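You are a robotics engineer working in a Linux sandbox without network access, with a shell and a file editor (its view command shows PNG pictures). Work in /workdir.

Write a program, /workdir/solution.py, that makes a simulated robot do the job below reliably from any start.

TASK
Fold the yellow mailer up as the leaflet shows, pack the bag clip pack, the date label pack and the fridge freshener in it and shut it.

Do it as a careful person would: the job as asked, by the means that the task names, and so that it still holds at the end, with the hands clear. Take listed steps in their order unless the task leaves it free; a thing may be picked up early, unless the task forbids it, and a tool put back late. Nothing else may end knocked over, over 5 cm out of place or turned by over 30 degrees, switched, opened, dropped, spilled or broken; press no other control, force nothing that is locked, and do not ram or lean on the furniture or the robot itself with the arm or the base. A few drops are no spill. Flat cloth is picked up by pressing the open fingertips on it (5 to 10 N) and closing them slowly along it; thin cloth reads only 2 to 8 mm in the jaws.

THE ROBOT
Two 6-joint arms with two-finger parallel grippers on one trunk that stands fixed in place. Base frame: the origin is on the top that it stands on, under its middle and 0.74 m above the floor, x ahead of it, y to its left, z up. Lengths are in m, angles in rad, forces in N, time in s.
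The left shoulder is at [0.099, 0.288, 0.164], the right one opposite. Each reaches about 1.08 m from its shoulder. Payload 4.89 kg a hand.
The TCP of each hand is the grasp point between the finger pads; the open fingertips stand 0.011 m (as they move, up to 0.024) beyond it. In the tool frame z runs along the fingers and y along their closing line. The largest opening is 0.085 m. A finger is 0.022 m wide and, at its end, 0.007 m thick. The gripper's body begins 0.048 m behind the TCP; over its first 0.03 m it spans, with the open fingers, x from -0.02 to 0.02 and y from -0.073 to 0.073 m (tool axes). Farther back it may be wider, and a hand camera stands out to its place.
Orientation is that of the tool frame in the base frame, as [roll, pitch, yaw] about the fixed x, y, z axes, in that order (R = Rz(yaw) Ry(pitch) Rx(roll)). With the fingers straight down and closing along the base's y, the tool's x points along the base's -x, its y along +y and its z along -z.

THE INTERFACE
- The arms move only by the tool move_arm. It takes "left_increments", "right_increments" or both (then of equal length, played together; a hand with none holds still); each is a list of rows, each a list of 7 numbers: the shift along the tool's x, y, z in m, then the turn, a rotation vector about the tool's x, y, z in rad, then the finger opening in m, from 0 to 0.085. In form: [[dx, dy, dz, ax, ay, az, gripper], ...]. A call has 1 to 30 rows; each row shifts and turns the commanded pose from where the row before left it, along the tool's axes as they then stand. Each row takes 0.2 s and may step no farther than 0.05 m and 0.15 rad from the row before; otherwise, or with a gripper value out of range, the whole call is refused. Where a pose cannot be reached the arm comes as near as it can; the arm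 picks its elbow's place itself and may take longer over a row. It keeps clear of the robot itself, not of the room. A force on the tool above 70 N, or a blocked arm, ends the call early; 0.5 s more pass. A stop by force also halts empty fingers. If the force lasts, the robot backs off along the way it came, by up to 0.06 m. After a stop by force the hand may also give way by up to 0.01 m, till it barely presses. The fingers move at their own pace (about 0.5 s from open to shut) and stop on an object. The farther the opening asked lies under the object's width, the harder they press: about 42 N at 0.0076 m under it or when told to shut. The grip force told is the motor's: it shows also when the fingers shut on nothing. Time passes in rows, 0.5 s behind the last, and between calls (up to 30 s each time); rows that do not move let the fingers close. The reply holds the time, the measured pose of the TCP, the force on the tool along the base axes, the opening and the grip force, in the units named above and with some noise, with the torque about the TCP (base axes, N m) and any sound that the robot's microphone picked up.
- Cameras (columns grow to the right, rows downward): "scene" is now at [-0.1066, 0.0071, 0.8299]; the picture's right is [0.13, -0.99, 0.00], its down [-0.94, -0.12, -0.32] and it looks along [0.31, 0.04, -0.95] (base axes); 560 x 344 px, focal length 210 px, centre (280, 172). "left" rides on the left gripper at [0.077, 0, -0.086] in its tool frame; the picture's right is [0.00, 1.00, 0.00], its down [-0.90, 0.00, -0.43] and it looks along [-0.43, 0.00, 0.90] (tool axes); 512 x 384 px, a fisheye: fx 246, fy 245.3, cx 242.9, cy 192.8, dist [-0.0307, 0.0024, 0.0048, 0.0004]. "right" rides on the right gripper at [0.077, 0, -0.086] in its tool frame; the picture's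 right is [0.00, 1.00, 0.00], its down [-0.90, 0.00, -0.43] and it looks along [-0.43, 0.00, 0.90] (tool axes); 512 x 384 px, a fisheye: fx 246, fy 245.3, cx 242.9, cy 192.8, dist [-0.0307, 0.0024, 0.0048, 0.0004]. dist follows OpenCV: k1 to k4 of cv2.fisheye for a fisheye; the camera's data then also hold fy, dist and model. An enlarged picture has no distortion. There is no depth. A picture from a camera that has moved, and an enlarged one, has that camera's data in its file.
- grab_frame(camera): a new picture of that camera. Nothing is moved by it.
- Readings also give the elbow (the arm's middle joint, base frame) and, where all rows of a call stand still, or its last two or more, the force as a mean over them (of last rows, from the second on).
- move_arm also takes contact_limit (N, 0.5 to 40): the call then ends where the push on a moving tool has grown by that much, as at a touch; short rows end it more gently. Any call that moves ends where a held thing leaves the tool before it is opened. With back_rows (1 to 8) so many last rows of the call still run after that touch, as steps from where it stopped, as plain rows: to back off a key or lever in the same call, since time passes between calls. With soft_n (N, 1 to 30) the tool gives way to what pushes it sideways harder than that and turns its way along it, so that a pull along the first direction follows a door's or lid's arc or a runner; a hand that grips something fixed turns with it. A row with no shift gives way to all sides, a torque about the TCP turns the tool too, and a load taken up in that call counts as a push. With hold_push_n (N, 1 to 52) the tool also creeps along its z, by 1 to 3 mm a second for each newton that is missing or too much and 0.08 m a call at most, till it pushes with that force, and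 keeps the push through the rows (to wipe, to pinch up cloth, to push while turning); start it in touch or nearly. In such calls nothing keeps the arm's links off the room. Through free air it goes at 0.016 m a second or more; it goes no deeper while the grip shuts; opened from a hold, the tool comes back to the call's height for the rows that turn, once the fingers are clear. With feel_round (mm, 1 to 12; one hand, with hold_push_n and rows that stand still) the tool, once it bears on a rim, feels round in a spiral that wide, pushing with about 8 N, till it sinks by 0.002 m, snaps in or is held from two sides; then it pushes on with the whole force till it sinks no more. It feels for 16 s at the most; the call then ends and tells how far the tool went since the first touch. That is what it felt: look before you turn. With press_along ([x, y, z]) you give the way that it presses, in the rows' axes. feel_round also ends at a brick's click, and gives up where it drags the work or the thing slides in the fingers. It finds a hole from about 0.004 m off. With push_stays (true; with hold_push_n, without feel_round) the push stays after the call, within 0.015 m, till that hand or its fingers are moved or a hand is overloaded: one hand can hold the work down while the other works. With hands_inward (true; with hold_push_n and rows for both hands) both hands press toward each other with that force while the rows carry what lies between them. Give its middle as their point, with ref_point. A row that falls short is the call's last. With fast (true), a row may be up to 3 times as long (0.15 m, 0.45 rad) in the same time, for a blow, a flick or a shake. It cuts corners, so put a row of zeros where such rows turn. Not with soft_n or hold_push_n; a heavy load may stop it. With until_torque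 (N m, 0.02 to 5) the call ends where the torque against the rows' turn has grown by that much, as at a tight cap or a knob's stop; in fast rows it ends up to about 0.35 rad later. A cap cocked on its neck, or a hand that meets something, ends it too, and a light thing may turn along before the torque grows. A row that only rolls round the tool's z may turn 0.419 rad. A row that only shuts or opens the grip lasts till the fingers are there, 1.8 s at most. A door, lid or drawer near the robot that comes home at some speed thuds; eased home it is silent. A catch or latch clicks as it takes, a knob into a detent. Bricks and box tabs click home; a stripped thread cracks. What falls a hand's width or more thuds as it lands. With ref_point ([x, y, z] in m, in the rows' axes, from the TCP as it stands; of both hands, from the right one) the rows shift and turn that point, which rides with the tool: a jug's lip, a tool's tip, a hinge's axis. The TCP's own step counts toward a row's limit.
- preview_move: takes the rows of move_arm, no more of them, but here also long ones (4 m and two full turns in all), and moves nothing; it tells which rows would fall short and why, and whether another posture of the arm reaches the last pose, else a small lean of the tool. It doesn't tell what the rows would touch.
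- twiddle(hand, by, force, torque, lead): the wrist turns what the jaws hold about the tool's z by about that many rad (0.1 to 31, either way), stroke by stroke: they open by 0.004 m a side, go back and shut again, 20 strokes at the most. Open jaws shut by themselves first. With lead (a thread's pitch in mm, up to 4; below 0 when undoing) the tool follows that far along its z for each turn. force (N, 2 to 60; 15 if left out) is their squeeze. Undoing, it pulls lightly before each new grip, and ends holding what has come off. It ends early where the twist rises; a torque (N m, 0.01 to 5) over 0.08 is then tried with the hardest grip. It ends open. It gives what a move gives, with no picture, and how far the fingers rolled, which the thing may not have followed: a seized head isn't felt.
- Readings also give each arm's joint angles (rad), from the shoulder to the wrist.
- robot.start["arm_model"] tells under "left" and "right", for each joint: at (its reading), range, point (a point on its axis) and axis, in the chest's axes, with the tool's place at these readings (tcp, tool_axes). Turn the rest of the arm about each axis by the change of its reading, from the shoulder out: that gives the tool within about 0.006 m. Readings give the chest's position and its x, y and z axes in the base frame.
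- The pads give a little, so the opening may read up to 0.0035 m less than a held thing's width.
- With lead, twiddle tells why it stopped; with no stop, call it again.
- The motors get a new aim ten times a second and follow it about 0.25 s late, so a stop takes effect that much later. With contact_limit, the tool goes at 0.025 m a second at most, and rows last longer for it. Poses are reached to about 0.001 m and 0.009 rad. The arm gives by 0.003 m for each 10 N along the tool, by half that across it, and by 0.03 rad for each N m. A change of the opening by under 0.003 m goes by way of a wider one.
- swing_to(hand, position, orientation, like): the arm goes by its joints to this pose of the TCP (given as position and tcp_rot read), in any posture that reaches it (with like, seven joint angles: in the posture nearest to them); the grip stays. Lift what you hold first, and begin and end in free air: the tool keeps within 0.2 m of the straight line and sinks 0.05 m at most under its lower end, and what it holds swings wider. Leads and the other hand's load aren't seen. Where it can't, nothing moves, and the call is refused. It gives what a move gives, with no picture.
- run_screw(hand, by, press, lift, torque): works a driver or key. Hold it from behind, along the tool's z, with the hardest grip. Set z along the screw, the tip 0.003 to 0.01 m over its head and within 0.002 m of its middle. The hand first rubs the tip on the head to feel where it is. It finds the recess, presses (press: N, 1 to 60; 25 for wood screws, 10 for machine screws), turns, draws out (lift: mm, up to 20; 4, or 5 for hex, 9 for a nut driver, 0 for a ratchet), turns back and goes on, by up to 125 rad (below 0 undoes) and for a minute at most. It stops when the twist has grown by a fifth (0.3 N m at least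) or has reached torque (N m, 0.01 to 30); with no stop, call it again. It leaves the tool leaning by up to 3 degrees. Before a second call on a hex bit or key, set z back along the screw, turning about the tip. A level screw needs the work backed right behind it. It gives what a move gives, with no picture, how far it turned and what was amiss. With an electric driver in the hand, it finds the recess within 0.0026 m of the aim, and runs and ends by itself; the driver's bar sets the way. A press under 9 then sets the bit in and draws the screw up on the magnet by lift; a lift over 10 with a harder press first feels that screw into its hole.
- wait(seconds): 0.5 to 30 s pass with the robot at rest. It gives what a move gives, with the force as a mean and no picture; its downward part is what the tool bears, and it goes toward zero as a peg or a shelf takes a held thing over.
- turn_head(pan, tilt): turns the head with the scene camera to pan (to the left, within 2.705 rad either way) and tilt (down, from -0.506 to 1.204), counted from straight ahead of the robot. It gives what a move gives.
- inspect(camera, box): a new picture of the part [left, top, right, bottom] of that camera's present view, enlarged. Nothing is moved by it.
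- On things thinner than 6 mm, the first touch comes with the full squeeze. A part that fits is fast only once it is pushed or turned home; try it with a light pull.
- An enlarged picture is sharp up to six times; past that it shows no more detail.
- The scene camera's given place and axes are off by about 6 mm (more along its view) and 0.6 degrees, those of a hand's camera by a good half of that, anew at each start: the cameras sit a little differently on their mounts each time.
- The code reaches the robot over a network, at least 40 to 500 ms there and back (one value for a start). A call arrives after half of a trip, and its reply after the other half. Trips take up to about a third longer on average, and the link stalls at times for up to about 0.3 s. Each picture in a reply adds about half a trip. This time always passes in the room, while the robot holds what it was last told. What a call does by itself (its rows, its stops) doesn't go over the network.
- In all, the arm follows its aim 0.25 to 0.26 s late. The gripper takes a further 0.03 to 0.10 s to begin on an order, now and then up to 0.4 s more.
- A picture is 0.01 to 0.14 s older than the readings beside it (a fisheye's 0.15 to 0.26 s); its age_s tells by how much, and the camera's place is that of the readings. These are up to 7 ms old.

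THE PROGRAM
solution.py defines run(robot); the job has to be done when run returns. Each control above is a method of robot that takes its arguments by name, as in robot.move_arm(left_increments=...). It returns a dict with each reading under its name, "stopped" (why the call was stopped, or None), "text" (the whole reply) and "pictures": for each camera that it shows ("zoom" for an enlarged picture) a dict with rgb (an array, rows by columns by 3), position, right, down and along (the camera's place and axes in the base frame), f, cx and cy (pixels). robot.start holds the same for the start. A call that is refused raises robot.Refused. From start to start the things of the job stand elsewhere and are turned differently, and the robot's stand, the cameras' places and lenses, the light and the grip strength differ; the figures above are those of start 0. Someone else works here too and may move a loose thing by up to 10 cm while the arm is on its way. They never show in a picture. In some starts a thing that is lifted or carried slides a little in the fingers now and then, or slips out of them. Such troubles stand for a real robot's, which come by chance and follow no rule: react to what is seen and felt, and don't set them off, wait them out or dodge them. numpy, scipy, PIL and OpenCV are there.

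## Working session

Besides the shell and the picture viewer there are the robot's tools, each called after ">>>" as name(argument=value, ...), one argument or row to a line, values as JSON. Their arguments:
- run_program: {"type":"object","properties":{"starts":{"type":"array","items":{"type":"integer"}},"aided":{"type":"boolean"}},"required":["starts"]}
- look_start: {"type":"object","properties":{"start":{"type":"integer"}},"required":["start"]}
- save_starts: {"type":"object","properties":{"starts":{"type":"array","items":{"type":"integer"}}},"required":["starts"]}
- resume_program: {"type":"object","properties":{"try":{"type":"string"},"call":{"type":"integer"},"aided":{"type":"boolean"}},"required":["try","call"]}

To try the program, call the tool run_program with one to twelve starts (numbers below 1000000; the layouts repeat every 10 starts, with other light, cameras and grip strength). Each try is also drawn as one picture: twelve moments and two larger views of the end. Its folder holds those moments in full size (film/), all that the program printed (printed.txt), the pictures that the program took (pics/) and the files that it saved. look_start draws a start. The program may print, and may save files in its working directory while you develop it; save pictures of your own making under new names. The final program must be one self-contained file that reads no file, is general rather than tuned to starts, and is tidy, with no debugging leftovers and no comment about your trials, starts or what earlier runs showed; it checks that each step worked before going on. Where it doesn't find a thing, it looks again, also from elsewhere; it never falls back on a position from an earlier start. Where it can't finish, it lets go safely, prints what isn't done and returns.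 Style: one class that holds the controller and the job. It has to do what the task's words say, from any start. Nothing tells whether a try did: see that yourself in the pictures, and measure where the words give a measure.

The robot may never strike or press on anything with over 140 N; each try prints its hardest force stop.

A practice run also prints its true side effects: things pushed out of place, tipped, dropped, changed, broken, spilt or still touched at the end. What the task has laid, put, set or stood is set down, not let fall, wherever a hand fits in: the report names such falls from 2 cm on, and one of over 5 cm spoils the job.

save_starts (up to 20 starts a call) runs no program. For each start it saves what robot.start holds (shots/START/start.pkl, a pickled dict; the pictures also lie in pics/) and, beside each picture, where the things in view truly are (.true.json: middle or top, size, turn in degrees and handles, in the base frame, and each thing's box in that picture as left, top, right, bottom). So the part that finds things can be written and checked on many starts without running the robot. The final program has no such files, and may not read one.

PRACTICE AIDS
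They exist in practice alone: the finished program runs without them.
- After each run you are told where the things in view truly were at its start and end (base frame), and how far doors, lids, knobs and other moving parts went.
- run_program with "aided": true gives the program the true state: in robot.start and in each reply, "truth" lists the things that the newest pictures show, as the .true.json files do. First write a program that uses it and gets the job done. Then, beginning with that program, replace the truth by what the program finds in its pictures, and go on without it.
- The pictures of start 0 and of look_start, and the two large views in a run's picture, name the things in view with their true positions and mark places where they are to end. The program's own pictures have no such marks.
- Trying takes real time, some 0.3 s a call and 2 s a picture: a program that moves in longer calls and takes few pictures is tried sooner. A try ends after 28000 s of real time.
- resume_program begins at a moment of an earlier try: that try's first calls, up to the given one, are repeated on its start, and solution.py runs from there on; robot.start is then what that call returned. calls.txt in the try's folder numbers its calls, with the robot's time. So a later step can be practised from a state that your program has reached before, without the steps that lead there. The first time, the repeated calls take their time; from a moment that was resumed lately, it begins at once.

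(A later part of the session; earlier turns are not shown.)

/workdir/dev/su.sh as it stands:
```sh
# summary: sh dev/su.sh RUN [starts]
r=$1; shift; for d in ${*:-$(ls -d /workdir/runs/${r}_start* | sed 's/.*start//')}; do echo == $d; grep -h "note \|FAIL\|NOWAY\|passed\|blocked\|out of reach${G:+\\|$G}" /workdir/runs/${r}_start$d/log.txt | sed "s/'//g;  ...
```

```bash
cd /workdir && cat src/00_head.py src/05_paths.py
```

```text
"""Fold a roll-end mailer, pack three small packs in it and shut it, with two arms.

Hand poses are those of the shut fingertips. The mailer's own axes start in the middle of its
floor: x runs to its right side wall, y to its lid, z up. Angles of creases are in degrees.
The steps are written for a leaflet on the robot's right; with one on its left they are done mirrored.
"""
import copy
import re
from contextlib import suppress
from types import SimpleNamespace

import cv2
import numpy as np
from scipy.spatial import cKDTree
from scipy.spatial.transform import Rotation

HANDS = ("left", "right")
OTHER = {"left": "right", "right": "left"}
X, Y, UP = np.eye(3)
MIRROR = np.array([1, -1, 1])

# Gripper: the shut tips lie TIP beyond the TCP; PAD is half their size along the tool's x and y.
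TIP = 0.0243
PAD = (0.011, 0.0075)
STIFFNESS = 3600.0
SCOOP_OPENING = 0.05

# Right arm (the left one is its mirror image): shoulder, link lengths and joint ranges.
SHOULDER = np.array([0.06, -0.42, 0.164])
BASES = np.array([SHOULDER, SHOULDER * MIRROR])
UPPER, FORE, WRIST_1, WRIST_2, FLANGE = 0.425, 0.392, 0.134, 0.100, 0.242
JOINT_LOW = np.array([-2.967, -1.658, 0.25, -1.152, 0.30, -3.054])
JOINT_HIGH = np.array([2.967, 1.955, 2.862, 4.765, 2.84, 3.054])
LINK_RADII = np.array([0.065, 0.06, 0.05, 0.055, 0.038, 0.04, 0.04, 0.04, 0.04, 0.018, 0.012, 0.012, 0.022])
SELF_MARGIN = np.array([[0.04 if 5 <= j <= 7 and i <= 2 else 0.03 if j >= 8 and i <= 4 else -1.0
                         for j in range(13)] for i in range(13)])
OTHER_MARGIN = np.array([[0.03 if min(i, j) <= 2 else 0.02 if min(i, j) <= 4 else 0.008 for j in range(13)] for i in range(13)])
MAST = (np.array([[0, 0, 0.05], [-0.09, 0, 0.11], [0.0, 0, 0.12]]),
        np.array([[0, 0, 0.06], [0.045, 0, 0.11], [-0.13, 0, 0.8]]), np.array([0.05, 0.028, 0.024]))

# The blank: thickness, and the distances of its creases and edges from the middle of the floor.
CARD, DOUBLE_WALL = 0.003, 0.0098
HALF_X, HALF_Y, WALL = 0.103, 0.0565, 0.073
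WALL_TOP, INNER, SIDE_END = 0.1762, 0.183, 0.2535
EAR, EAR_END, WING, WING_END = 0.100, 0.151, 0.092, 0.155
LID, FLAP, FLAP_END = 0.1296, 0.2389, 0.305

# Card springs back by nearly half, so front and back wall are pushed this far over to stay upright.
OVERFOLD = {"front": 159, "back": 153}

# The packs: length, width and height.
PACKS = {"date label pack": (0.085, 0.050, 0.016), "fridge freshener": (0.075, 0.045, 0.017),
         "bag clip pack": (0.100, 0.045, 0.018)}

# What a pixel may show.
HIDDEN, GREY, TABLE, YELLOW, WHITE, RED, GREEN, BLUE = range(8)
PACK_COLOURS = {"date label pack": BLUE, "fridge freshener": GREEN, "bag clip pack": RED}
PACK_TINTS = {"date label pack": (-1, 0, 1), "fridge freshener": (-0.8, 1.3, -0.5), "bag clip pack": (0.5, -0.25, -0.25)}
LEAFLET_LEAN = 30

# Places (x, y, turn) of the mailer at which both arms can do the steps, with its lid away from the robot.
FOR_WALLS, FOR_RIGHT, FOR_LEFT, FOR_LID = np.array([(0.195, 0.152, -90), (0.275, 0.145, -90), (0.275, -0.145, -90), (0.235, 0, -90)])


def blank_panels():
    """Name: (parent, point of its crease, way from the crease into the panel, outline lying flat)."""
    def strip(x0, x1, y0, y1):
        return [(x0, y0), (x1, y0), (x1, y1), (x0, y1)]

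    corner = [(0.065 + 0.022 * np.cos(a), FLAP_END - 0.022 + 0.022 * np.sin(a)) for a in np.radians([0, 30, 60, 90])]
    panels = {
        "floor": (None, None, None, strip(-HALF_X, HALF_X, -HALF_Y, HALF_Y)),
        "front": ("floor", (0, -HALF_Y), (0, -1), strip(-EAR, EAR, -LID, -HALF_Y)),
        "back": ("floor", (0, HALF_Y), (0, 1), strip(-EAR, EAR, HALF_Y, LID)),
        "lid": ("back", (0, LID), (0, 1), strip(-WING, WING, LID, FLAP)),
        "flap": ("lid", (0, FLAP), (0, 1),
                 [(0.087, FLAP)] + corner + [(-x, y) for x, y in corner[::-1]] + [(-0.087, FLAP)]),
    }
    ear = [(EAR, 0.0595), (EAR_END, 0.0595), (EAR_END, 0.111), (0.127, 0.125), (EAR, 0.127)]
    wing = [(WING, 0.131), (0.112, 0.138), (0.135, 0.155), (WING_END, 0.179), (WING_END, 0.209), (WING, 0.231)]
    inner = [(INNER, -0.0535), (SIDE_END, -0.051), (SIDE_END, 0.051), (INNER, 0.0535)]
    for side in (1, -1):
        for name, parent, crease, outline in (
                ("outer", "floor", HALF_X, strip(HALF_X, WALL_TOP, -0.058, 0.058)),
                ("top", ("outer", side), WALL_TOP, strip(WALL_TOP, INNER, -0.0535, 0.0535)),
                ("inner", ("top", side), INNER, inner),
                ("front ear", "front", EAR, [(x, -y) for x, y in ear]),
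                ("back ear", "back", EAR, ear),
                ("wing", "lid", WING, wing)):
            panels[name, side] = (parent, (side * crease, 0), (side, 0), [(side * x, y) for x, y in outline])
    return panels


PANELS = blank_panels()


class Failed(Exception):
    """A step that did not work."""


class NoWay(Failed):
    """A hand cannot get to a place, and has not moved."""


def unit(v):
    v = np.asarray(v, float)
    return v / np.linalg.norm(v)


def cross(a, b):
    return np.array([a[1] * b[2] - a[2] * b[1], a[2] * b[0] - a[0] * b[2], a[0] * b[1] - a[1] * b[0]])


def turn(axis, degrees):
    return Rotation.from_rotvec(np.radians(degrees) * np.asarray(axis, float)).as_matrix()


def heading(degrees):
    return np.array([np.cos(np.radians(degrees)), np.sin(np.radians(degrees)), 0.0])


def axes(z, x):
    """Tool axes from the way of the fingers and, roughly, the side that the camera is on."""
    z = unit(z)
    x = unit(np.asarray(x, float) - z * np.dot(x, z))
    return np.column_stack([x, cross(z, x), z])


def leaning(toward, degrees, camera):
    """Fingers down and the camera on one side; then the hand leans over toward another."""
    return turn(unit(cross(UP, toward)), degrees) @ axes(-UP, camera)


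def tip_on(point, normal, tool):
    """Where the shut tips are when their edge or corner touches a face at this point."""
    return point + sum(half * np.tanh(8 * normal @ tool[:, i]) * tool[:, i] for i, half in enumerate(PAD))


def tips_short(opening):
    """How far the tips stand back from their shut place as the jaws open."""
    return 0.0567 - np.sqrt(0.057 ** 2 - (opening / 2 - 0.006) ** 2)


def joints_for(hand, tip, tool):
    """The six joint angles for a pose, elbow up, or None."""
    mirror = MIRROR if hand == "left" else 1
    z, x = tool[:, 2] * mirror, tool[:, 0] * mirror
    wrist = tip * mirror - (FLANGE + TIP) * z - SHOULDER
    radius = np.hypot(wrist[0], wrist[1])
    if radius <= WRIST_1 + 0.01:
        return None
    pan = (np.arctan2(wrist[1], wrist[0]) - np.arcsin(WRIST_1 / radius) + np.pi) % (2 * np.pi) - np.pi
    out = np.array([np.cos(pan), np.sin(pan), 0])
    normal = cross(UP, out)
    link = unit(cross(z, normal) + 1e-9)
    end = wrist - WRIST_2 * link
    reach, height = end @ out, end[2]
    bend = (reach ** 2 + height ** 2 - UPPER ** 2 - FORE ** 2) / (2 * UPPER * FORE)
    if abs(bend) >= 1:
        return None
    elbow = np.arccos(bend)
    lift = np.arctan2(reach, height) - np.arctan2(FORE * np.sin(elbow), UPPER + FORE * bend)
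    first = JOINT_LOW[3] - 0.18
    pitch = (lift + elbow + np.pi / 2 - np.arctan2(link @ out, link[2]) - first) % (2 * np.pi) + first
    return np.array([pan, lift, elbow, pitch, np.arccos(np.clip(z @ normal, -1, 1)),
                     np.arctan2(-x @ cross(z, link), -x @ link)])


def arm_at(hand, q, opening=0.0, loaded=False):
    """The pose of the tips at these joint angles, and the arm as capsules (ends, ends, radii)."""
    out = np.array([np.cos(q[0]), np.sin(q[0]), 0])
    n = cross(UP, out)
    upper, fore, link = (np.sin(a) * out + np.cos(a) * UP for a in (q[1], q[1] + q[2], q[1] + q[2] - q[3] + np.pi / 2))
    elbow = SHOULDER + UPPER * upper
    joint = elbow + FORE * fore
    wrist = joint + WRIST_1 * n + WRIST_2 * link
    z = np.sin(q[4]) * cross(n, link) + np.cos(q[4]) * n
    x = -np.cos(q[5]) * link - np.sin(q[5]) * cross(z, link)
    y, tcp, half = cross(z, x), wrist + FLANGE * z, opening / 2
    knuckle = (0.05 + 0.3 * half) * y
    ends = np.array([
        (SHOULDER - 0.164 * UP, SHOULDER + 0.02 * UP), (SHOULDER + 0.038 * n, SHOULDER + 0.158 * n),
        (SHOULDER + 0.138 * n, SHOULDER + 0.138 * n + 0.4 * upper), (elbow + 0.027 * n, elbow + 0.147 * n),
        (elbow + 0.007 * n, joint + 0.007 * n), (joint - 0.006 * n, joint + 0.134 * n),
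        (wrist - 0.12 * link, wrist), (wrist - 0.02 * z, wrist + 0.07 * z), (wrist + 0.07 * z, tcp - 0.09 * z),
        (tcp - 0.07 * z - knuckle, tcp - 0.07 * z + knuckle),
        (tcp + 0.012 * z + (half + 0.002) * y, tcp - 0.035 * z + (half + 0.018) * y),
        (tcp + 0.012 * z - (half + 0.002) * y, tcp - 0.035 * z - (half + 0.018) * y),
        (tcp - 0.10 * z + 0.04 * x, tcp - 0.10 * z + 0.08 * x)])
    if loaded:
        ends[10:12] = [(edge - 0.045 * x, edge + 0.045 * x) for edge in ends[10:12, 0]]
    mirror = MIRROR if hand == "left" else 1
    ends, z, x = ends * mirror, z * mirror, x * mirror
    return tcp * mirror + TIP * z, np.column_stack([x, cross(z, x), z]), (ends[:, 0], ends[:, 1], LINK_RADII)


def joint_distance(a, b):
    return np.linalg.norm((a - b) * (0.6, 0.6, 0.5, 0.3, 0.25, 0.1))


def way_length(way):
    return sum(joint_distance(a, b) for a, b in zip(way, way[1:]))


def capsule_gaps(one, two):
    u, v = (one[1] - one[0])[:, None], (two[1] - two[0])[None]
    w = one[0][:, None] - two[0][None]
    uu, vv, uv, uw, vw = ((a * b).sum(-1) for a, b in ((u, u), (v, v), (u, v), (u, w), (v, w)))
    s = np.clip((uv * vw - uw * vv) / np.maximum(uu * vv - uv * uv, 1e-12), 0, 1)
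    t = np.clip((uv * s + vw) / vv, 0, 1)
    s = np.clip((uv * t - uw) / uu, 0, 1)
    return np.linalg.norm(w + u * s[..., None] - v * t[..., None], axis=-1) - one[2][:, None] - two[2][None]


def point_gap(capsules, points):
    if not len(points):
        return 1.0
    start, end, radius = capsules
    way = end - start
    length = (way * way).sum(1)
    along = points @ way.T - (start * way).sum(1)
    share = np.clip(along / length, 0, 1)
    square = (points ** 2).sum(1)[:, None] - 2 * points @ start.T + (start ** 2).sum(1) - share * (2 * along - share * length)
    return (np.sqrt(np.maximum(square.min(0), 0)) - radius).min()


def panel_frames(place, creases):
    """For each panel the turn and shift that take it from the flat blank's middle plane to the base frame."""
    frames = {"floor": (turn(UP, place[2]), np.array([place[0], place[1], CARD / 2]))}
    for name, (parent, point, way, _) in list(PANELS.items())[1:]:
        rotation, shift = frames[parent]
        point, fold = np.array([*point, 0.0]), turn((way[1], -way[0], 0), creases[name])
        frames[name] = (rotation @ fold, shift + rotation @ (point - fold @ point))
    return frames


def outline_points(outline, step):
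    corners = np.array(outline, float)
    return np.concatenate([np.linspace(a, b, int(np.linalg.norm(b - a) / step) + 1, endpoint=False)
                           for a, b in zip(corners, np.roll(corners, -1, 0))])


def panel_points(outline):
    rim = outline_points(outline, 0.014)
    middle = rim.mean(0)
    flat = np.concatenate([rim, middle + 0.6 * (rim[::2] - middle), middle + 0.25 * (rim[::5] - middle)])
    return np.column_stack([flat, np.zeros(len(flat))])


PANEL_POINTS = {name: panel_points(panel[3]) for name, panel in PANELS.items()}
FLAT = dict.fromkeys(list(PANELS)[1:], 0.0)
FLAT_POINTS = np.concatenate(list(PANEL_POINTS.values()))


def placed(points, place):
    return points @ turn(UP, place[2]).T + (place[0], place[1], 0)


def nearest(one, two):
    """The least distance, seen from above, between two sets of points."""
    return cKDTree(two[:, :2]).query(one[:, :2])[0].min() if len(two) else 1.0


def pack_points(name, place):
    length, width, height = PACKS[name]
    grid = np.meshgrid(np.linspace(-length, length, 6) / 2, np.linspace(-width, width, 3) / 2, [height])
    return placed(np.reshape(grid, (3, -1)).T, place)


def route_between(*places):
    """Places of the mailer in small steps from one to the next."""
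    legs = [np.linspace(a, b, int(np.abs((b - a) / (0.012, 0.012, 4)).max()) + 1, endpoint=False)
            for a, b in zip(places, places[1:])]
    return np.concatenate(legs + [places[-1:]])


def on_panel(hinge, out, angle, radius, tool):
    """The tips touching the underside of a panel that has been raised by angle from the way out."""
    a = np.radians(angle)
    along, under = np.cos(a) * out + np.sin(a) * UP, np.sin(a) * out - np.cos(a) * UP
    return tip_on(hinge + CARD / 2 * (UP + under) + radius * along, under, tool)


def on_wall(hinge, out, angle, tool):
    """The tips pushing a wall over. They slide toward its crease, so that their friction keeps the blank from moving."""
    a = np.radians(angle)
    along, under = np.cos(a) * out + np.sin(a) * UP, np.sin(a) * out - np.cos(a) * UP
    radius = np.interp(angle, (65, 124, 160), (0.063, 0.056, 0.048))
    return hinge + CARD / 2 * (UP + under) + radius * along + PAD[0] * abs(under @ tool[:, 0]) * under


def on_edge(hinge, out, angle, length, tool, overlap=0.0):
    """The side of the fingers against the free edge of a panel, with the tips reaching past it by overlap."""
    a = np.radians(angle)
    along, under = np.cos(a) * out + np.sin(a) * UP, np.sin(a) * out - np.cos(a) * UP
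    across = unit(out - tool[:, 2] * (out @ tool[:, 2]))
    width = sum(half * abs(across @ tool[:, i]) for i, half in enumerate(PAD))
    return hinge + CARD / 2 * (UP + under) + length * along + width * across + overlap * tool[:, 2]


def pad_at(point, out, tool, opening):
    """The open hand with the end of its outer finger's pad at a point."""
    across = np.sign(tool[:, 1] @ out) * tool[:, 1]
    return point - opening / 2 * across + tips_short(opening) * tool[:, 2], tool, opening


def pad_on_edge(hinge, out, angle, length, tool, opening=SCOOP_OPENING, overlap=0.0):
    """The open hand with the pad of its outer finger against the free edge of a panel."""
    a = np.radians(angle)
    along, under = np.cos(a) * out + np.sin(a) * UP, np.sin(a) * out - np.cos(a) * UP
    return pad_at(hinge + CARD / 2 * (UP + under) + length * along + overlap * tool[:, 2], out, tool, opening)


def roll_path(side, start):
    """The open hand stands a side wall up with its inner finger and rolls the inner wall over, up to the ears."""
    out, path = side * X, []
    tool = leaning(out, 15, -Y)
    for angle in np.append(np.arange(start, 85, 10), 90):
        a = np.radians(angle)
        touch = HALF_X * out + 0.122 * (np.cos(a) * out + np.sin(a) * UP) + 0.013 * out
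        path.append(pad_at(touch, -out, tool, 0.065))
    for angle in np.arange(15, 121, 15):
        a, lean = np.radians(angle), np.interp(angle, (100, 150), (15, 0))
        crease = HALF_X * out + (WALL + CARD / 2) * UP + (INNER - WALL_TOP) * (np.cos(a / 2) * UP - np.sin(a / 2) * out)
        face = np.cos(a) * out + np.sin(a) * UP
        touch = crease + 0.045 * (np.cos(a) * UP - np.sin(a) * out) + CARD / 2 * face
        touch += out * np.interp(angle, (15, 60, 90, 105), (0.012, 0.0075, 0.004, 0))
        apart = (HALF_X + 0.003 - touch @ out) / np.cos(np.radians(lean)) if angle > 90 else 0.065
        path.append(pad_at(touch, -out, turn(X, 18 * angle / 120) @ leaning(out, lean, -Y), apart))
    return path


def reroll_path(side, start):
    """The outer finger stands a rolled side wall that has sprung back up again; only then the inner one bears on it."""
    out, path = side * X, []
    tool = turn(X, 12) @ leaning(out, 24, -Y)
    for angle in np.linspace(start, 90, 10):
        a = np.radians(angle)
        apart = CARD / 2 + 0.014 * np.sin(np.radians(max(0, 66 - angle)))
        touch = (HALF_X + 0.061 * np.cos(a) + apart * np.sin(a)) * out + (0.061 * np.sin(a) - apart * np.cos(a)) * UP
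        path.append(pad_at(touch, out, tool, np.interp(angle, (68, 90), (0.085, 0.058))))
    return path + roll_path(side, 80)[-2:]


def ear_path(side, end, wall_angle, top):
    """Round an ear of the front (end -1) or back (end 1) wall, pushing it low down and near its tip."""
    path, height, tilt = [], 0.021, np.radians(wall_angle)
    for angle in np.linspace(-25, top, 25):
        a = np.radians(angle)
        along, normal = np.array([side * np.cos(a), -end * np.sin(a), 0]), np.array([side * np.sin(a), end * np.cos(a), 0])
        swing = np.interp(angle, (-25, 30, 125), (-3, 8, -35)) if end > 0 else np.clip(angle - 110, -10, 5)
        toward = heading(swing) * (side, 1, 1)
        tool = leaning(toward, 46, toward) if end > 0 else leaning(toward, 35, heading(swing - np.interp(angle, (-10, 80), (0, 90))) * (side, 1, 1))
        point = np.array([side * EAR, end * (HALF_Y + height / np.tan(tilt)), 0]) + 0.037 * along + CARD / 2 * normal
        tip = tip_on(point, normal, tool)
        path.append((np.array([tip[0], tip[1], 0.015]), tool))
    return [(path[0][0] + 0.028 * end * Y, path[0][1])] + path


def outer_face(creases, panel, x, y):
    """A point of the flat blank on the outer face of a panel, that face's normal, and where the blank's y now points."""
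    rotation, shift = panel_frames((0, 0, 0), creases)[panel]
    return rotation @ (x, y, -CARD / 2) + shift, -rotation[:, 2], rotation[:, 1]


def lid_rise(creases):
    return 180 - creases["back"] - creases["lid"]


def with_rise(creases, rise):
    return {**creases, "lid": 180 - creases["back"] - rise}


def wing_path(side, creases, top):
    """Round a wing of the standing lid till it lies nearly on the lid. The tips push it low down, so that the lid gives little."""
    path, behind = [], outer_face(creases, "lid", 0, LID)[1]
    for angle in np.linspace(-22, top, 26):
        radius, gives = np.interp(angle, (30, 100), (0.051, 0.044)), np.interp(angle, (0, 20, 50, 80, 110, 170), (0, 0.01, 0.016, 0.01, 0, -0.01))
        point, normal, along = outer_face({**creases, ("wing", side): angle}, ("wing", side), side * (WING + radius), LID + 0.042)
        tool = axes(-along - np.interp(angle, (0, 60), (0.4, 0.55)) * normal, -Y)
        path.append((tip_on(point - gives * behind, normal, tool), tool))
    return path


def flap_path(creases, camera):
    """The tuck flap between the fingers, turned forward about its crease while the lid leans back."""
    path = []
    for angle in np.linspace(0, 105, 16):
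        point, normal, along = outer_face({**creases, "flap": angle, "lid": creases["lid"] - 0.15 * angle}, "flap", 0, FLAP + 0.03)
        path.append((point - CARD / 2 * normal, axes(-along, camera)))
    return path


def closing_path(creases, camera):
    """The front finger of the open hand brings the lid down by its flap and tucks that in; the rear one presses it home.

    The rear tip keeps sliding toward the flap: a drag the other way would curl it.
    """
    path, opening, start = [], 0.044, lid_rise(creases)
    for rise in [*np.arange(start, 58, -3), *range(56, -3, -2)]:
        shape = with_rise({**creases, "back": np.interp(rise, (70, 105), (90, creases["back"])),
                           "flap": np.interp(rise, (56, min(start, 85)), (119, creases["flap"] + 8))}, rise)
        tool = leaning(Y, np.interp(rise, (0, 24, 32, 56, 110), (-12, -19, -19, -8, 40)), camera)
        if rise > 56:
            point, out = outer_face(shape, "flap", 0, FLAP + np.interp(rise, (56, 85), (0.041, 0.025)))[0], -Y
        else:
            point, out = outer_face(shape, "lid", 0, LID + np.interp(rise, (-2, 14, 28, 56), (0.096, 0.088, 0.07, 0.066)))[0], Y
        path.append(pad_at(point, out, tool, opening))
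    return path
```

```bash
cd /workdir && cat src/60_job.py; sed -n 1,200p src/50_lid.py; cat dev/rp.py; cat dev/mc.py dev/mc.sh
```

```text
    # ---- The job ----

    def lay_out(self):
        self.slide_blank()
        self.calibrate()

    def withdraw(self):
        """Let go of everything and take both hands clear, one after the other if they are in each other's way."""
        self.draw_back()
        for hand in ("right", "left", "right"):
            with suppress(NoWay):
                self.make_way(OTHER[hand])

    def persist(self, stage, *arguments):
        """Do a stage; where a step of it goes wrong, draw back, look again and go on from what is seen."""
        reason = None
        for tries in range(8):
            try:
                if isinstance(reason, NoWay) or tries in (3, 6):
                    self.withdraw()
                if tries:
                    self.draw_back()
                    if stage != self.survey:
                        self.locate(trust=0.01)
                return stage(*arguments)
            except (Failed, self.robot.Refused) as trouble:
                reason = trouble
                self.note("RETRY", trouble)
        raise Failed(reason)

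    def run(self):
        stages = [("finding the things", self.survey), ("laying the blank out", self.lay_out),
                  ("the front wall", self.front_wall), ("the back wall", self.back_wall),
                  ("the first side wall", self.side_wall, 1), ("bending the lid back", self.bend_lid_back),
                  ("the second side wall", self.side_wall, -1),
                  *[(f"packing the {name}", self.pack_in, name) for name in PACKS], ("shutting the lid", self.shut)]
        try:
            while stages:
                self.persist(*stages[0][1:])
                stages.pop(0)
            print("The mailer is folded, packed and shut.")
        except Failed as trouble:
            print(f"Not done: {', '.join(stage[0] for stage in stages)} ({trouble}).")
        for _ in range(3):
            with suppress(Failed, self.robot.Refused):
                return self.withdraw()
        print("Not done: taking the hands clear.")

    # ---- Packing ----

    def bring_to_middle(self):
        self.bring_to(FOR_LID - (np.clip(0.615 - self.walls[1], 0, 0.04), 0, 0), 0.02)

    def in_mailer(self, hand, name, top):
        """Whether the camera of a hand above the mailer shows this pack in it."""
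        inside = placed(grid(np.linspace(-0.085, 0.085, 35), np.linspace(-0.05, 0.05, 21), [top]), self.place)
        return (kinds_at(self.view(hand), inside) == PACK_COLOURS[name]).mean() > 0.02

    def pack_in(self, name):
        """Lay a pack in the middle of the box, on those that lie there."""
        self.bring_to_middle()
        height = CARD + sum(PACKS[other][2] for other in self.packed)
        if name not in self.packs:
            self.find_packs()
        if not self.grasps(name, self.packs[name]):
            self.put_aside(pack_points(name, self.packs[name]))
        options = self.grasps(name, self.packs[name])
        self.expect(options, f"no hand gets round the {name}")
        hand, style = options[0]
        if not self.take(hand, name, style):
            self.find_packs()
            raise Failed(f"the {name} was not taken up")

        def pose_in_box():
            middle = self.at(0.005 * Y, np.eye(3))[0]
            turns = (-90 * style[0],) if PACKS[name][0] < 0.09 else (0, 180)
            return max((self.grasp_pose(name, (*middle[:2], self.place[2] + angle), style, height) for angle in turns),
                       key=lambda pose: self.room_at(hand, [pose])[0])

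        for _ in range(3):
            pose, before = pose_in_box(), self.place
            self.make_way(hand, self.room_at(hand, [pose, self.backed(pose, 0.1)])[1])
            self.expect(self.carry(hand, name, pose[0] + (0.10 - height) * UP, pose[1]), f"the {name} has slipped out")
            found = self.fit_place(self.mailer_views())
            self.place = found.place if found.share > 0.45 else before
            if np.abs((self.place - before) / (0.006, 0.006, 4)).max() < 1:
                break
        laid = self.set_down(hand, name, pose, 0.012, 0.11 - height)
        self.expect(laid or self.in_mailer(hand, name, height + PACKS[name][2]), f"the {name} is not in the mailer")
        self.packed.append(name)

    # ---- Shutting ----

    def hold_rim(self, side, lean=20):
        tool = leaning(side * X, lean, side * X)
        return self.at(np.array([side * 0.1075, -0.014, 0.075]) + tips_short(0.05) * tool[:, 2], tool, 0.05)

    def fold_wing(self, side):
        hand = HANDS[side > 0]
        path = [self.at(*pose) for pose in wing_path(side, self.creases, 165)]
        self.hold_and_approach(OTHER[hand], self.hold_rim(-side), self.backed(path[0], 0.05))
        self.loose = ("lid", ("wing", side))
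        self.go(hand, *path, path[-1], step=0.014)
        self.check("wing", hand)
        self.go(hand, *path[-3:11:-2], self.backed(path[12], 0.06), step=0.02)
        self.creases["wing", side] = 90
        self.locate()
        self.expect(self.creases["wing", side] > 83, "a wing of the lid does not stay in")

    def fold_flap(self):
        path = [self.at(*pose) for pose in flap_path(self.creases, X)]
        self.hold_and_approach("right", self.hold_rim(1), self.backed((*path[0][:2], 0.06), 0.06), 18)
        self.loose = ("flap",)
        self.go("left", (*path[0][:2], 0.06), (*path[0][:2], 0.04), step=0.02)
        self.squeeze("left", CARD)
        self.go("left", *path[1:], path[-1], step=0.01)
        self.check("flap", "left")
        self.go("left", *path[-2:7:-1])
        self.go("left", self.shifted("left", 0, 0.05))
        self.go("left", self.backed(self.shifted("left", 0), 0.06))
        self.creases["flap"] = 52
        self.locate()
        self.expect(self.creases["flap"] > 40, "the tuck flap does not stay bent")

    def lower_lid(self):
        path = [self.at(*pose) for pose in closing_path(self.creases, -X)]
        self.hold_and_approach("right", self.hold_rim(1), self.backed(path[0], 0.04), 18)
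        self.loose = ("lid", "flap")
        self.go("left", *path, path[-1], step=0.01)
        self.check("closing", "left")
        self.go("left", self.shifted("left", 0.02 * UP), self.shifted("left", 0.10 * UP), step=0.005)
        self.release("right", 0.1)
        self.creases.update(back=90, lid=90, flap=88)
        self.locate()

    def press_lid(self):
        """Push a lid home that has come up a little, with its flap still inside."""
        tool, rises = leaning(-X, 10, -X), np.linspace(lid_rise(self.creases) + 12, -2, 20)
        path = [self.on_top(outer_face(with_rise(self.creases, rise), "lid", 0, FLAP - 0.02)[0], tool) for rise in rises]
        self.make_way("left")
        self.travel("left", self.backed(path[0], 0.04))
        self.loose = ("lid", "flap")
        self.go("left", *path, path[-1], step=0.01)
        self.go("left", self.shifted("left", 0.02 * UP), self.shifted("left", 0.10 * UP), step=0.005)
        self.creases.update(back=90, lid=90, flap=88)
        self.locate()

    def open_lid(self):
        """Push a half shut lid open again by the edge of its flap."""
        tool, start, path = leaning(Y, 5, -X), lid_rise(self.creases), []
        for rise in np.linspace(start, 135, 18):
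            shape = with_rise({**self.creases, "flap": np.interp(rise, (start, 135), (self.creases["flap"], 100))}, rise)
            path.append(self.at(outer_face(shape, "flap", 0, FLAP_END)[0] - 0.014 * Y + 0.022 * tool[:, 2], tool))
        first = (path[0][0] - 0.01 * turn(UP, self.place[2]) @ Y, *path[0][1:])
        self.hold_and_approach("right", self.hold_rim(1), self.backed(first, 0.06))
        self.loose = ("lid", "flap")
        self.go("left", first, *path, path[-1], step=0.015)
        self.check("opened", "left")
        self.go("left", *path[-2:3:-1], self.backed(path[4], 0.09))
        self.creases.update(back=85, lid=5, flap=58)
        self.locate(trust=0.02)
        self.expect(lid_rise(self.creases) > 75, "the lid does not stay open")

    def shut(self):
        """Wings and tuck flap bent, then the lid lowered with them inside."""
        def tucked():
            return lid_rise(self.creases) < 30 and self.creases["flap"] > 75

        self.locate()
        if not tucked():
            if lid_rise(self.creases) < 75:
                self.open_lid()
            self.bring_to_middle()
            for side in (1, -1):
                if self.creases["wing", side] < 83:
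                    self.fold_wing(side)
            if self.creases["flap"] < 40:
                self.fold_flap()
            self.lower_lid()
        if tucked() and lid_rise(self.creases) > 9:
            self.press_lid()
        self.expect(tucked() and lid_rise(self.creases) < 11, "the lid does not stay shut")
"""offline replay helpers"""
import sys,glob,pickle; sys.path.insert(0,'/workdir/dev')
import numpy as np, cv2
exec(''.join(open(f).read() for f in sorted(glob.glob('/workdir/src/*.py'))))
np.set_printoptions(precision=3, suppress=True, linewidth=200)
COL=np.array([(0,0,0),(120,120,120),(130,170,200),(255,210,0),(255,255,255),(255,0,0),(0,200,0),(0,0,255)],np.uint8)
def load(path):
    d=pickle.load(open(glob.glob('/workdir/runs/'+path)[0],'rb')); j=MailerJob.__new__(MailerJob); j.__dict__.update(d['before']); j.random=np.random.default_rng(0); j.note=j.check=lambda *a:None
    j.views=[]
    for cam,pic,reply,opening,box in d['shots']:
        j.reply=reply; j.opening=opening; pic={**pic,'rgb':cv2.imdecode(pic['rgb'],-1)}; v=j.view_of(cam,pic); v.rgb=pic['rgb']; j.views.append(v)
    return j,d
def ck(n):
    w = n.split()[2:]; s = {'right': 1, 'left': -1}.get(w[0])
    if s is None: return {'front wall': 'front', 'back wall': 'back', 'lid': 'lid', 'tuck flap': 'flap'}.get(' '.join(w))
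    return ({'outer wall': 'outer', 'wall top': 'top', 'inner wall': 'inner', 'front ear': 'front ear', 'back ear': 'back ear', 'lid wing': 'wing'}[' '.join(w[1:])], s)
def true_creases(d): return {ck(n):t['now'] for n,t in d['truth'].items() if 'now' in t}
def overlay(v,place,creases,col=(255,0,255)):
    im=v.rgb.copy()
    for name,(R,s) in panel_frames(place,creases).items():
        P=np.insert(outline_points(PANELS[name][3],.01),2,0,axis=1)@R.T+s
        cv2.polylines(im,[(projected(v,P)*8).astype(np.int32)],True,col,1,cv2.LINE_AA,3)
    return im
def sheet(ims,cols,scale=1.0):
    h=max(i.shape[0] for i in ims); w=max(i.shape[1] for i in ims); out=np.zeros((h*((len(ims)+cols-1)//cols),w*cols,3),np.uint8)
    for k,i in enumerate(ims): out[k//cols*h:k//cols*h+i.shape[0],k%cols*w:k%cols*w+i.shape[1]]=i
    cv2.imwrite('/workdir/pics/a.png',cv2.resize(out,None,fx=scale,fy=scale,interpolation=cv2.INTER_AREA)[...,::-1])
"""kinematic dry run: python3 dev/dry.py START"""
import os,sys,pickle
os.environ['START']=sys.argv[1]; os.makedirs('/tmp/d'+sys.argv[1],exist_ok=True); os.chdir('/tmp/d'+sys.argv[1])
exec(open('/tmp/sol_mc.py').read())
class Fake:
    def __init__(s):
        s.start=pickle.load(open('/workdir/shots/%d/start.pkl'%(START%10),'rb')); s.now=dict(s.start); s.job=None; s.calls=0
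    def move_arm(s,**k):
        n=dict(s.now); n['stopped']=None; n['text']=''; s.calls+=1; worst=(9,)
        count=0
        for h in HANDS:
            rows=k.get(h+'_increments')
            if not rows: continue
            p=np.array(n[h+'_position']); R=Rotation.from_euler('xyz',n[h+'_tcp_rot']).as_matrix(); count=len(rows)
            for r in rows:
                assert np.linalg.norm(r[:3])<=0.05 and np.linalg.norm(r[3:6])<=0.15,r
                p=p+R@r[:3]; R=R@Rotation.from_rotvec(r[3:6]).as_matrix(); q=joints_for(h,p+TIP*R[:,2],R)
                assert q is not None
                if len([1 for x in HANDS if k.get(x+'_increments')])==1:
                    c=s.job.clearances(s.job.real(h),q,r[6],s.job.arm(OTHER[s.job.real(h)]))[:6]
                    worst=min(worst,(round(c.min(),3),'lim self mast other room wall'.split()[c.argmin()],h))
            n[h+'_position']=p; n[h+'_tcp_rot']=Rotation.from_matrix(R).as_euler('xyz'); n[h+'_joint angles']=np.insert(q,2,0); n[h+'_gripper_width']=r[6]
            n[h+'_wrist_force']=[0,0,0]
        if worst[0]<0.005: print('  tight',n['clock'],[f.name for f in __import__('traceback').extract_stack()[::-1] if f.name not in ('move','go','go_both','follow','move_arm')][:2],worst)
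        n['clock']=round(n['clock']+0.2*count+0.8,2); s.now=n; return n
    def grab_frame(s,**k): return {}
    class Refused(Exception): pass
Dev.holds=lambda s,h,n: True
def press(s,h,pose,newtons=26): s.go(h,pose); s.reply[h+'_wrist_force']=[0,0,newtons]
Dev.press=press
Dev.bear_down=Dev.lean_on=Dev.confirm=Dev.check=Dev.find_packs=lambda s,*a: None
Dev.take_aim=lambda s,h: None
Dev.save=lambda s: None
Dev.look_at_pack=lambda s,*a: True
def locate(s,trust=0): s.loose=()
Dev.locate=locate
def squeeze(s,h,t): s.go(h,s.shifted(h,0,0.0)); s.reply[h+'_gripper_width']=t; s.clicks+=0
Dev.squeeze=squeeze
_ex=MailerJob.expect
Dev.expect=staticmethod(lambda c,t: None if 'click' in t or 'agree' in t or 'rolled' in t else _ex(c,t))
Dev.view=Dev.close_up=lambda s,*a: None
Dev.mailer_views=lambda s: []
Dev.fit=lambda s,*a: SimpleNamespace(place=s.place,share=1,mounts=s.mounts)
edges_found=lambda *a: np.ones(1)
Dev.calibrate=MailerJob.calibrate
def survey(s):
    s.go_both({hand: [s.shifted(hand, (-0.04, 0, 0.40 - s.aim[hand][0][2]))] for hand in HANDS}); s.look_around=lambda: []
    s.seed(); g=s.lookouts()
    for _ in range(int(os.environ.get('LOOKS',2))): next(g)
Dev.survey=survey
_sd=MailerJob.set_down
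Dev.set_down=lambda s,*a: _sd(s,*a) or True
_i=Dev.__init__
def init(s,robot): _i(s,robot); robot.job=s
Dev.__init__=init
rng=np.random.default_rng(START)
_seed=Dev.seed
def seed(s):
    _seed(s); t=np.array(s.table)+rng.normal(0,.007,4); t[0]=max(t[0],rng.uniform(-.30,-.25)); s.table=tuple(t); s.walls=(min(t[0],-.3),t[1]+(.005 if t[1]>.5 else .5))
    for n in s.packs: s.packs[n]=s.packs[n]+rng.normal(0,1,3)*(.005,.005,5)
    def disturb():
        for _ in range(50):
            n=rng.choice(list(PACKS)+['m']); a=rng.uniform(0,6.28); d=np.array([np.cos(a),np.sin(a),0])*rng.uniform(.03,.1)+(0,0,rng.uniform(-25,25))
            old=copy.deepcopy((s.place,s.packs))
            if n=='m': s.place=s.place+d
            else: s.packs[n]=s.packs[n]+d
            P=[pack_points(*p) for p in s.packs.items()]; M=placed(FLAT_POINTS,s.place); A=np.concatenate(P)
            if nearest(A,M)>.01 and nearest(np.r_[A,M],BASES)>.10 and nearest(np.r_[A,M],s.room[s.room[:,2]<.03])>.02 and min(nearest(P[i],P[i-1]) for i in range(3))>.015 and t[0]<A[:,0].min() and A[:,0].max()<t[1] and t[2]<A[:,1].min() and A[:,1].max()<t[3] and M[:,0].max()<s.walls[1]: log('PARK moved',n,d); return
            s.place,s.packs=old
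    if rng.random()<.75: disturb()
Dev.seed=seed
Dev.calibrate=lambda s: None
def fold(s,*a):
    s.withdraw(); s.place=FOR_LID-(max(0,.615-s.walls[1]),0,0); s.creases.update(front=88,back=88,lid=-15)
    for d in (1,-1): s.creases.update({('outer',d):90,('top',d):79,('inner',d):101,('front ear',d):90,('back ear',d):90})
Dev.front_wall=fold
Dev.back_wall=Dev.side_wall=Dev.bend_lid_back=Dev.shut=lambda s,*a: None
F=Fake(); t=time.time()
try: run(F)
finally: print('clock',F.now['clock'],'calls',F.calls,'cpu %.1f'%(time.time()-t),F.job.place,{k[:4]:v for k,v in F.job.packs.items()})
cd /workdir; export OMP_NUM_THREADS=1 OPENBLAS_NUM_THREADS=1
echo $* | tr ' ' '\n' | xargs -P2 -I{} sh -c 'timeout 250 python3 dev/mc.py {} > /tmp/o{}.txt 2>&1'
for s in $*; do echo $s: strokes $(grep -c STROKE /tmp/d$s/log.txt) drags $(grep -c "PARK drag" /tmp/d$s/log.txt) parks $(grep -c "PARK.*array" /tmp/d$s/log.txt) retries $(grep -c RETRY /tmp/d$s/log.txt) $(grep -o "cpu [0-9.]*" /tmp/o$s.txt) $(grep -h "RETRY\|FAIL" /tmp/d$s/log.txt | head -1 | cut -c1-130) $(grep -c "packed and shut" /tmp/o$s.txt | grep 0); done
```

```bash
cd /workdir && ls runs/086_start79 runs/086_start79/looks; W=200 sh dev/su.sh 086 79 | head -30; ls runs/086_start79/*.png runs/*086* -d
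```

```text
runs/086_start79:
calls.txt
film
film.png
log.txt
looks
pics
printed.txt
solution.py
state.pkl
survey.pkl

runs/086_start79/looks:
001_locate.pkl
002_look_at_pack.pkl
003_find_packs.pkl
004_locate.pkl
005_locate.pkl
006_locate.pkl
007_locate.pkl
008_locate.pkl
009_locate.pkl
010_locate.pkl
== 79
8    no hand can get at the date label pack [lay_out, slide_blank, put_aside, drag_pack, drag_pack]
runs/086_start70
runs/086_start71
runs/086_start72
runs/086_start73
runs/086_start74
runs/086_start75
runs/086_start76
runs/086_start77
runs/086_start78
runs/086_start79
runs/086_start79/film.png
```

```bash
cd /workdir && cat src/15_look.py
```

```text
    # ---- Looking ----

    def view(self, camera, box=None):
        """A new picture, or an enlarged part of one, with the robot's own parts marked as hidden."""
        return self.view_of(camera, self.picture(camera, box))

    def view_of(self, camera, picture):
        parts = [(MAST[0], MAST[0] + (MAST[1] - MAST[0]) * [[1], [1], [0.7]], MAST[2])]
        for hand in HANDS:
            start, end, radius = (part[:12 if hand == camera else 13] for part in self.arm(hand))
            parts.append((start, end, radius * np.where(np.arange(len(radius)) < 8, 1.12, 1)))
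        view = make_view(picture, tuple(map(np.concatenate, zip(*parts))))
        view.camera, view.given = camera, (view.position, view.axes)
        view.mount = self.measured(camera)[1] if camera in HANDS else np.eye(3)
        return self.corrected(view, self.mounts[camera])

    @staticmethod
    def corrected(view, error):
        """Put a picture's camera where it really sits on its mount."""
        view.position, view.axes = view.given[0] + view.mount @ error[:3], turn(view.mount @ error[3:], 1) @ view.given[1]
        return view

    def close_up(self, points):
        """The scene camera's enlarged picture of these points."""
        pixels = projected(self.overview, points)
        size = np.array(self.overview.kinds.shape[::-1])
        low = np.clip(pixels.min(0) - 10, 0, size - 60)
        return self.view("scene", [int(edge) for edge in (*low, *np.clip(pixels.max(0) + 10, low + 60, size))])

    def look_around(self):
        self.overview = self.view("scene")
        tiles = [self.close_up(grid(self.table[:2], (y - 0.27, y + 0.27), [0])) for y in (-0.5, 0, 0.5)]
        return tiles + [self.view(hand) for hand in HANDS]

    def lookouts(self):
        """Pictures of the whole table, with the hands at one place after another."""
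        yield self.look_around()
        for spots in (((0.30, 0.45), (0.30, -0.45)), ((0.32, 0.12), (0.25, -0.66)), ((0.25, 0.66), (0.32, -0.12)),
                      ((-0.05, 0.72), (-0.05, -0.72))):
            for hand, (x, y) in sorted(zip(HANDS, spots), key=lambda each: -abs(each[1][1])):
                self.travel(hand, (np.array([x, y, 0.40]), axes(-UP, unit((0.06 - x, np.sign(y) * 0.42 - y, 0))), 0.07))
            yield self.look_around()

    def survey(self):
        """Find the table's edges, the blank, the leaflet and the packs."""
        farthest = max(self.robot.start[hand + "_position"][0] for hand in HANDS)
        self.read(self.robot.turn_head(pan=0.0, tilt=1.2))
        self.go_both({hand: [self.shifted(hand, (-0.04, 0, 0.40 - self.aim[hand][0][2]))] for hand in HANDS})
        views = []
        for number, more in enumerate(self.lookouts()):
            views += more
            self.find_table(views)
            found = self.find_blank(views)
            if found:
                self.find_leaflet(views)
            self.allow_for_walls(farthest)
            if found:
                if self.room[:, 1].sum() > 0 and not self.mirrored:
                    self.mirrored, self.room = True, self.room * MIRROR
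                    self.begin(self.robot.wait(seconds=0.5))
                    return self.survey()
                if number and self.spot_packs(views, list(PACKS)):
                    return self.locate()
        raise Failed("the mailer and the three packs were not all found")

    def find_table(self, views):
        xs, ys = np.arange(-0.6, 0.9, 0.01), np.arange(-1.2, 1.2, 0.01)
        kinds = np.array([kinds_at(view, grid(xs, ys, [0])) for view in views]).reshape(len(views), len(xs), len(ys))
        top = np.isin(kinds, (TABLE, YELLOW)).sum(0) - 0.4 * np.isin(kinds, (GREY, WHITE)).sum(0)

        def extent(values, gains):
            middle = np.argmin(np.abs(values - 0.06))
            return values[middle - np.argmax(np.cumsum(gains[middle::-1]))], values[middle + np.argmax(np.cumsum(gains[middle:]))]

        near, far = extent(xs, top[:, np.abs(ys) < 0.45].sum(1))
        self.table = (near, far, *extent(ys, top[(near < xs) & (xs < far)].sum(0)))

    def allow_for_walls(self, farthest):
        """A wall may stand right at the table's far edge, unless a hand has been beyond it or the leaflet faces that way."""
        near, far = self.table[:2]
        is_open = farthest > far + 0.03 or (len(self.room) and self.room[:, 0].mean() < (near + far) / 2)
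        self.walls = (min(near, -0.3), far + (0.5 if is_open else 0.005))

    def table_spots(self, step):
        return grid(np.arange(*self.table[:2], step), np.arange(*self.table[2:], step), [0])

    def find_blank(self, views):
        spots = self.table_spots(0.02)
        kinds = np.array([kinds_at(view, spots) for view in views])
        spots = spots[(kinds == YELLOW).sum(0) > (kinds == TABLE).sum(0)]
        places = (spots[:, None] + grid([0], [0], np.arange(-180, 180, 8))).reshape(-1, 3)
        score, place = best_match(views, blank_template(), places, (0.02, 0.02, 8))
        if score > 0.5:
            self.place = place
        return score > 0.5

    def find_leaflet(self, views):
        """The leaflet stands fixed on the table, in the arms' way; it is told from the blank by its drawings."""
        views = [copy.copy(view) for view in views]
        for view in views:
            blank = np.zeros(view.kinds.shape, np.uint8)
            for _, _, _, outline in PANELS.values():
                corners = projected(view, placed(np.insert(outline_points(outline, 0.03), 2, 0, axis=1), self.place))
                cv2.fillPoly(blank, [corners.astype(np.int32)], 1)
            view.kinds = np.where(cv2.dilate(blank, np.ones((15, 15))) & (view.kinds == YELLOW), TABLE, view.kinds)
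        spots = self.table_spots(0.025)
        drawn = np.array([kinds_at(view, spots + 0.05 * UP) == YELLOW for view in views]).any(0)
        spots = spots[cKDTree(spots[drawn]).query(spots)[0] < 0.13]
        # It stands along one of the table's long edges and faces the other one.
        spots[:, 2] = np.where(spots[:, 0] < np.mean(self.table[:2]), 90, 270)
        places = (spots[:, None] + grid([0], [0], np.arange(-30, 31, 10))).reshape(-1, 3)
        score, place = best_match(views, leaflet_template(), places, (0.025, 0.025, 10))
        face = leaflet_face(np.linspace(-0.215, 0.215, 12), np.linspace(0.005, 0.31, 8))
        self.room = placed(np.concatenate([face, face[::2] * (1, -0.25, 1) + (0, 0.195, 0)]), place) if score > 0.5 else np.zeros((0, 3))

    def spot_packs(self, views, names):
        """Search the whole table for these packs. Returns whether all of them were found."""
        spots = self.table_spots(0.012)
        if self.creases["front"] > 45:
            spots = spots[np.abs(placed(spots - self.place * (1, 1, 0), (0, 0, -self.place[2]))[:, :2] / (HALF_X, HALF_Y)).max(1) > 1]
        kinds = np.array([kinds_at(view, spots + 0.017 * UP) for view in views])
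        for name in names:
            self.packs.pop(name, None)
            coloured = spots[(kinds == PACK_COLOURS[name]).any(0)]
            likely = spots[cKDTree(coloured).query(spots)[0] < 0.026] if len(coloured) else coloured
            places = (likely[:, None] + grid([0], [0], np.arange(0, 180, 15))).reshape(-1, 3)
            score, place = best_match(views, pack_template(name), places, (0.012, 0.012, 15))
            if score > 1.1:
                self.packs[name] = place
        return all(name in self.packs for name in names)

    def find_packs(self):
        """Find anew every pack that is not in the mailer."""
        views = []
        for more in self.lookouts():
            views += more
            if self.spot_packs(views, [name for name in PACKS if name not in self.packed]):
                return
        raise Failed("a pack is lost")

    def look_at_pack(self, hand, name):
        """Take a close look at a pack from a hand above it. Returns whether it is there."""
        places = self.packs[name] + grid(*[np.arange(-8, 9) * 0.004] * 2, np.arange(-28, 29, 7))
        score, place = best_match(self.view(hand), name, places, (0.004, 0.004, 7), match_closely)
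        if score > 0.9:
            self.packs[name] = place
        return score > 0.9

    def doubts(self):
        """By how much each crease may have changed since it was last seen."""
        doubts = {name: 5.0 for name in FLAT}
        for side in (1, -1):
            chain = [("outer", side), ("top", side), ("inner", side)]
            if side in self.locked:
                doubts.update(dict.fromkeys(chain + [("front ear", side), ("back ear", side)], 0.3))
            elif abs(sum(self.creases[name] for name in chain)) < 4:
                doubts.update(dict.fromkeys(chain, 0.5))
            elif self.creases["inner", side] < 48:
                doubts["top", side] = 1.0
        if self.creases["front"] < 4:
            doubts = dict.fromkeys(FLAT, 0.3)
        return {**doubts, **dict.fromkeys(self.loose, 20.0)}

    def fit(self, views, place, creases, panels, reaches):
        """Fit the mailer's place and creases, and the cameras' mounts, to the edges of these panels in the pictures."""
        count = 3 + len(FLAT)
        before = np.concatenate([place, list(creases.values()), *self.mounts.values()])
        doubt = np.concatenate([(0.02, 0.02, 10), list(self.doubts().values()), *self.mount_doubts.values()])
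        now = before.copy()
        for reach in reaches:
            normal, aim = np.diag(doubt ** -2.0), (before - now) / doubt ** 2
            for view in views:
                own = count + 6 * list(self.mounts).index(view.camera) + np.arange(6)
                rows = edge_equations(self.corrected(view, now[own]), now[:3], dict(zip(FLAT, now[3:])), reach, panels)
                rows[:, count:-1] = rows[:, count:-1] @ np.kron(np.eye(2), view.mount)
                used = np.r_[:count, own]
                normal[np.ix_(used, used)] += rows[:, :-1].T @ rows[:, :-1]
                aim[used] += rows[:, :-1].T @ rows[:, -1]
            now += np.linalg.solve(normal, aim)
        spread, creases = np.sqrt(np.diag(np.linalg.inv(normal))), dict(zip(FLAT, now[3:]))
        found = edges_found(views, now[:3], creases, 0.002, panels)
        return SimpleNamespace(place=now[:3], creases=creases, mounts=dict(zip(self.mounts, now[count:].reshape(-1, 6))),
                               spread=dict(zip(FLAT, spread[3:])), share=found.sum() / (len(found) + 15))

    def carried_by(self, names):
        return np.any([~CARRIES["floor"]] + [CARRIES[name] for name in names], axis=0)

    def fit_place(self, views):
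        """Fit the panels that have not just been folded; if they are not where they were, search round about."""
        steady = ~self.carried_by(self.loose)
        found = self.fit(views, self.place, self.creases, steady, (0.014, 0.009, 0.006, 0.004, 0.003, 0.002))
        if found.share < 0.7:
            points = np.concatenate([PANEL_POINTS[name][::4] @ rotation.T + shift for (name, (rotation, shift)), used
                                     in zip(panel_frames((0, 0, 0), self.creases).items(), steady) if used])
            most = 176 if self.creases["front"] < 4 else 48
            places = self.place + grid(*[np.arange(-9, 10) * 0.016] * 2, np.arange(-most, most + 1, 8))
            place = best_match(views, template((points, {YELLOW: 1, TABLE: -2, WHITE: -1})), places, (0.016, 0.016, 8))[1]
            other = self.fit(views, place, self.creases, steady, (0.014, 0.009, 0.006, 0.004, 0.003, 0.002))
            found = other if other.share > found.share + 0.03 else found
        return found

    def fit_mailer(self, views, trust):
        """Fit the mailer's place, try all angles for the creases that have just been folded, and fit everything.

        trust: how much it counts, for each degree, that a crease ends where folding usually leaves it.
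        """
        found = self.fit_place(views)
        creases = dict(found.creases)
        for view in views:
            self.corrected(view, found.mounts[view.camera])
        for name in self.loose:
            panels = CARRIES[name] & ~self.carried_by([other for other in self.loose if other != name and carries(name, other)])
            angles = np.arange(-30, 130, 1.5 if name in ("back", "lid") else 2.5)
            scores = [(edges_found(views, found.place, shape, 0.003, panels) - 0.42).sum() - 0.5 * table_through(views, found.place, shape, panels)
                      for shape in ({**creases, name: angle} for angle in angles)]
            creases[name] = angles[np.argmax(scores - trust * np.abs(angles - self.creases[name]))]
        return self.fit(views, found.place, creases, CARRIES["floor"], (0.008, 0.005, 0.003, 0.002, 0.002))

    def mailer_views(self):
        return [self.close_up(self.mailer_points())] + [self.view(hand) for hand in HANDS]

    def viewpoints(self, hand):
        """Poses from which a hand's camera looks at the mailer from the side, the nearest first."""
        scene, poses = (0.07, self.arm(OTHER[hand]), self.obstacles()), []
        for out in map(heading, range(0, 360, 45)):
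            for height in (0.17, 0.24, 0.31):
                pose = self.at(0.06 * out + height * UP, leaning(out, 20, out), 0.07)
                if (self.clearances(hand, joints_for(hand, *pose[:2]), *scene) > (0.01, 0.01, 0.015, 0.03, 0.03, 0.03, 0.03, 0)).all():
                    poses.append(pose)
                    break
        here = joints_for(hand, *self.aim[hand])
        return sorted(poses, key=lambda pose: joint_distance(here, joints_for(hand, *pose[:2])))

    def more_views(self, hands):
        for hand in hands:
            for pose in self.viewpoints(hand)[:3]:
                try:
                    self.travel(hand, pose)
                except NoWay:
                    break
                yield self.view(hand)

    def locate(self, trust=0.07):
        """Find the mailer and the angles of its creases. Where the pictures leave doubt, look from other sides too."""
        views = self.mailer_views()
        others = self.more_views([hand for hand in HANDS if self.force(hand)[2] < 5 and self.carried != hand])
        while True:
            found = self.fit_mailer(views, trust)
            in_sight = [name for name in self.loose if name != "flap" or lid_rise(found.creases) > 11]
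            if found.share > 0.52 and all(found.spread[name] < 1.9 for name in in_sight):
                break
            view = next(others, None)
            if view is None:
                if found.share < 0.42 and self.creases["back"] > 40:
                    self.loose = tuple(name for name in FLAT if name in self.loose or carries("back", name) and self.doubts()[name] > 1)
                self.expect(found.share > 0.42, "the mailer is not seen well enough")
                break
            views = views + [view]
        self.place, self.creases, self.loose = found.place, found.creases, ()

    def confirm(self):
        """With the hands about to touch it, make sure that nobody has moved the mailer."""
        found = self.fit_place(self.mailer_views())
        off = np.abs(found.place - self.place) / ((0.004, 0.004, 2) if self.calibrated else (0.012, 0.012, 4))
        self.expect(found.share < 0.45 or off.max() < 1, "the mailer has been moved")

    def calibrate(self):
        """Look at the flat blank from several sides, to learn how the cameras really sit on their mounts."""
        views = []
        for hand in HANDS:
            self.make_way(hand)
            poses = self.viewpoints(hand)
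            self.expect(poses, "a hand's camera cannot get over the blank")
            chosen = poses[:1]
            for _ in range(2):
                chosen.append(max(poses, key=lambda pose: min(np.linalg.norm(pose[1] - other[1]) for other in chosen)))
            for pose in sorted(chosen, key=lambda pose: joints_for(hand, *pose[:2])[5]):
                self.travel(hand, pose)
                views.append(self.view(hand))
            self.travel(hand, self.rest_poses(hand)[0])
        views.append(self.close_up(placed(FLAT_POINTS, self.place)))
        found = self.fit(views, self.place, self.creases, CARRIES["floor"], (0.014, 0.009, 0.006, 0.004, 0.003, 0.002, 0.002))
        self.expect(min(edges_found([view], found.place, FLAT, 0.002, CARRIES["floor"]).mean() for view in views) > 0.6,
                    "the pictures of the blank do not agree")
        self.place, self.mounts, self.calibrated = found.place, found.mounts, True
        self.mount_doubts = {camera: np.repeat([0.0006, 0.06], 3) for camera in self.mounts}
```

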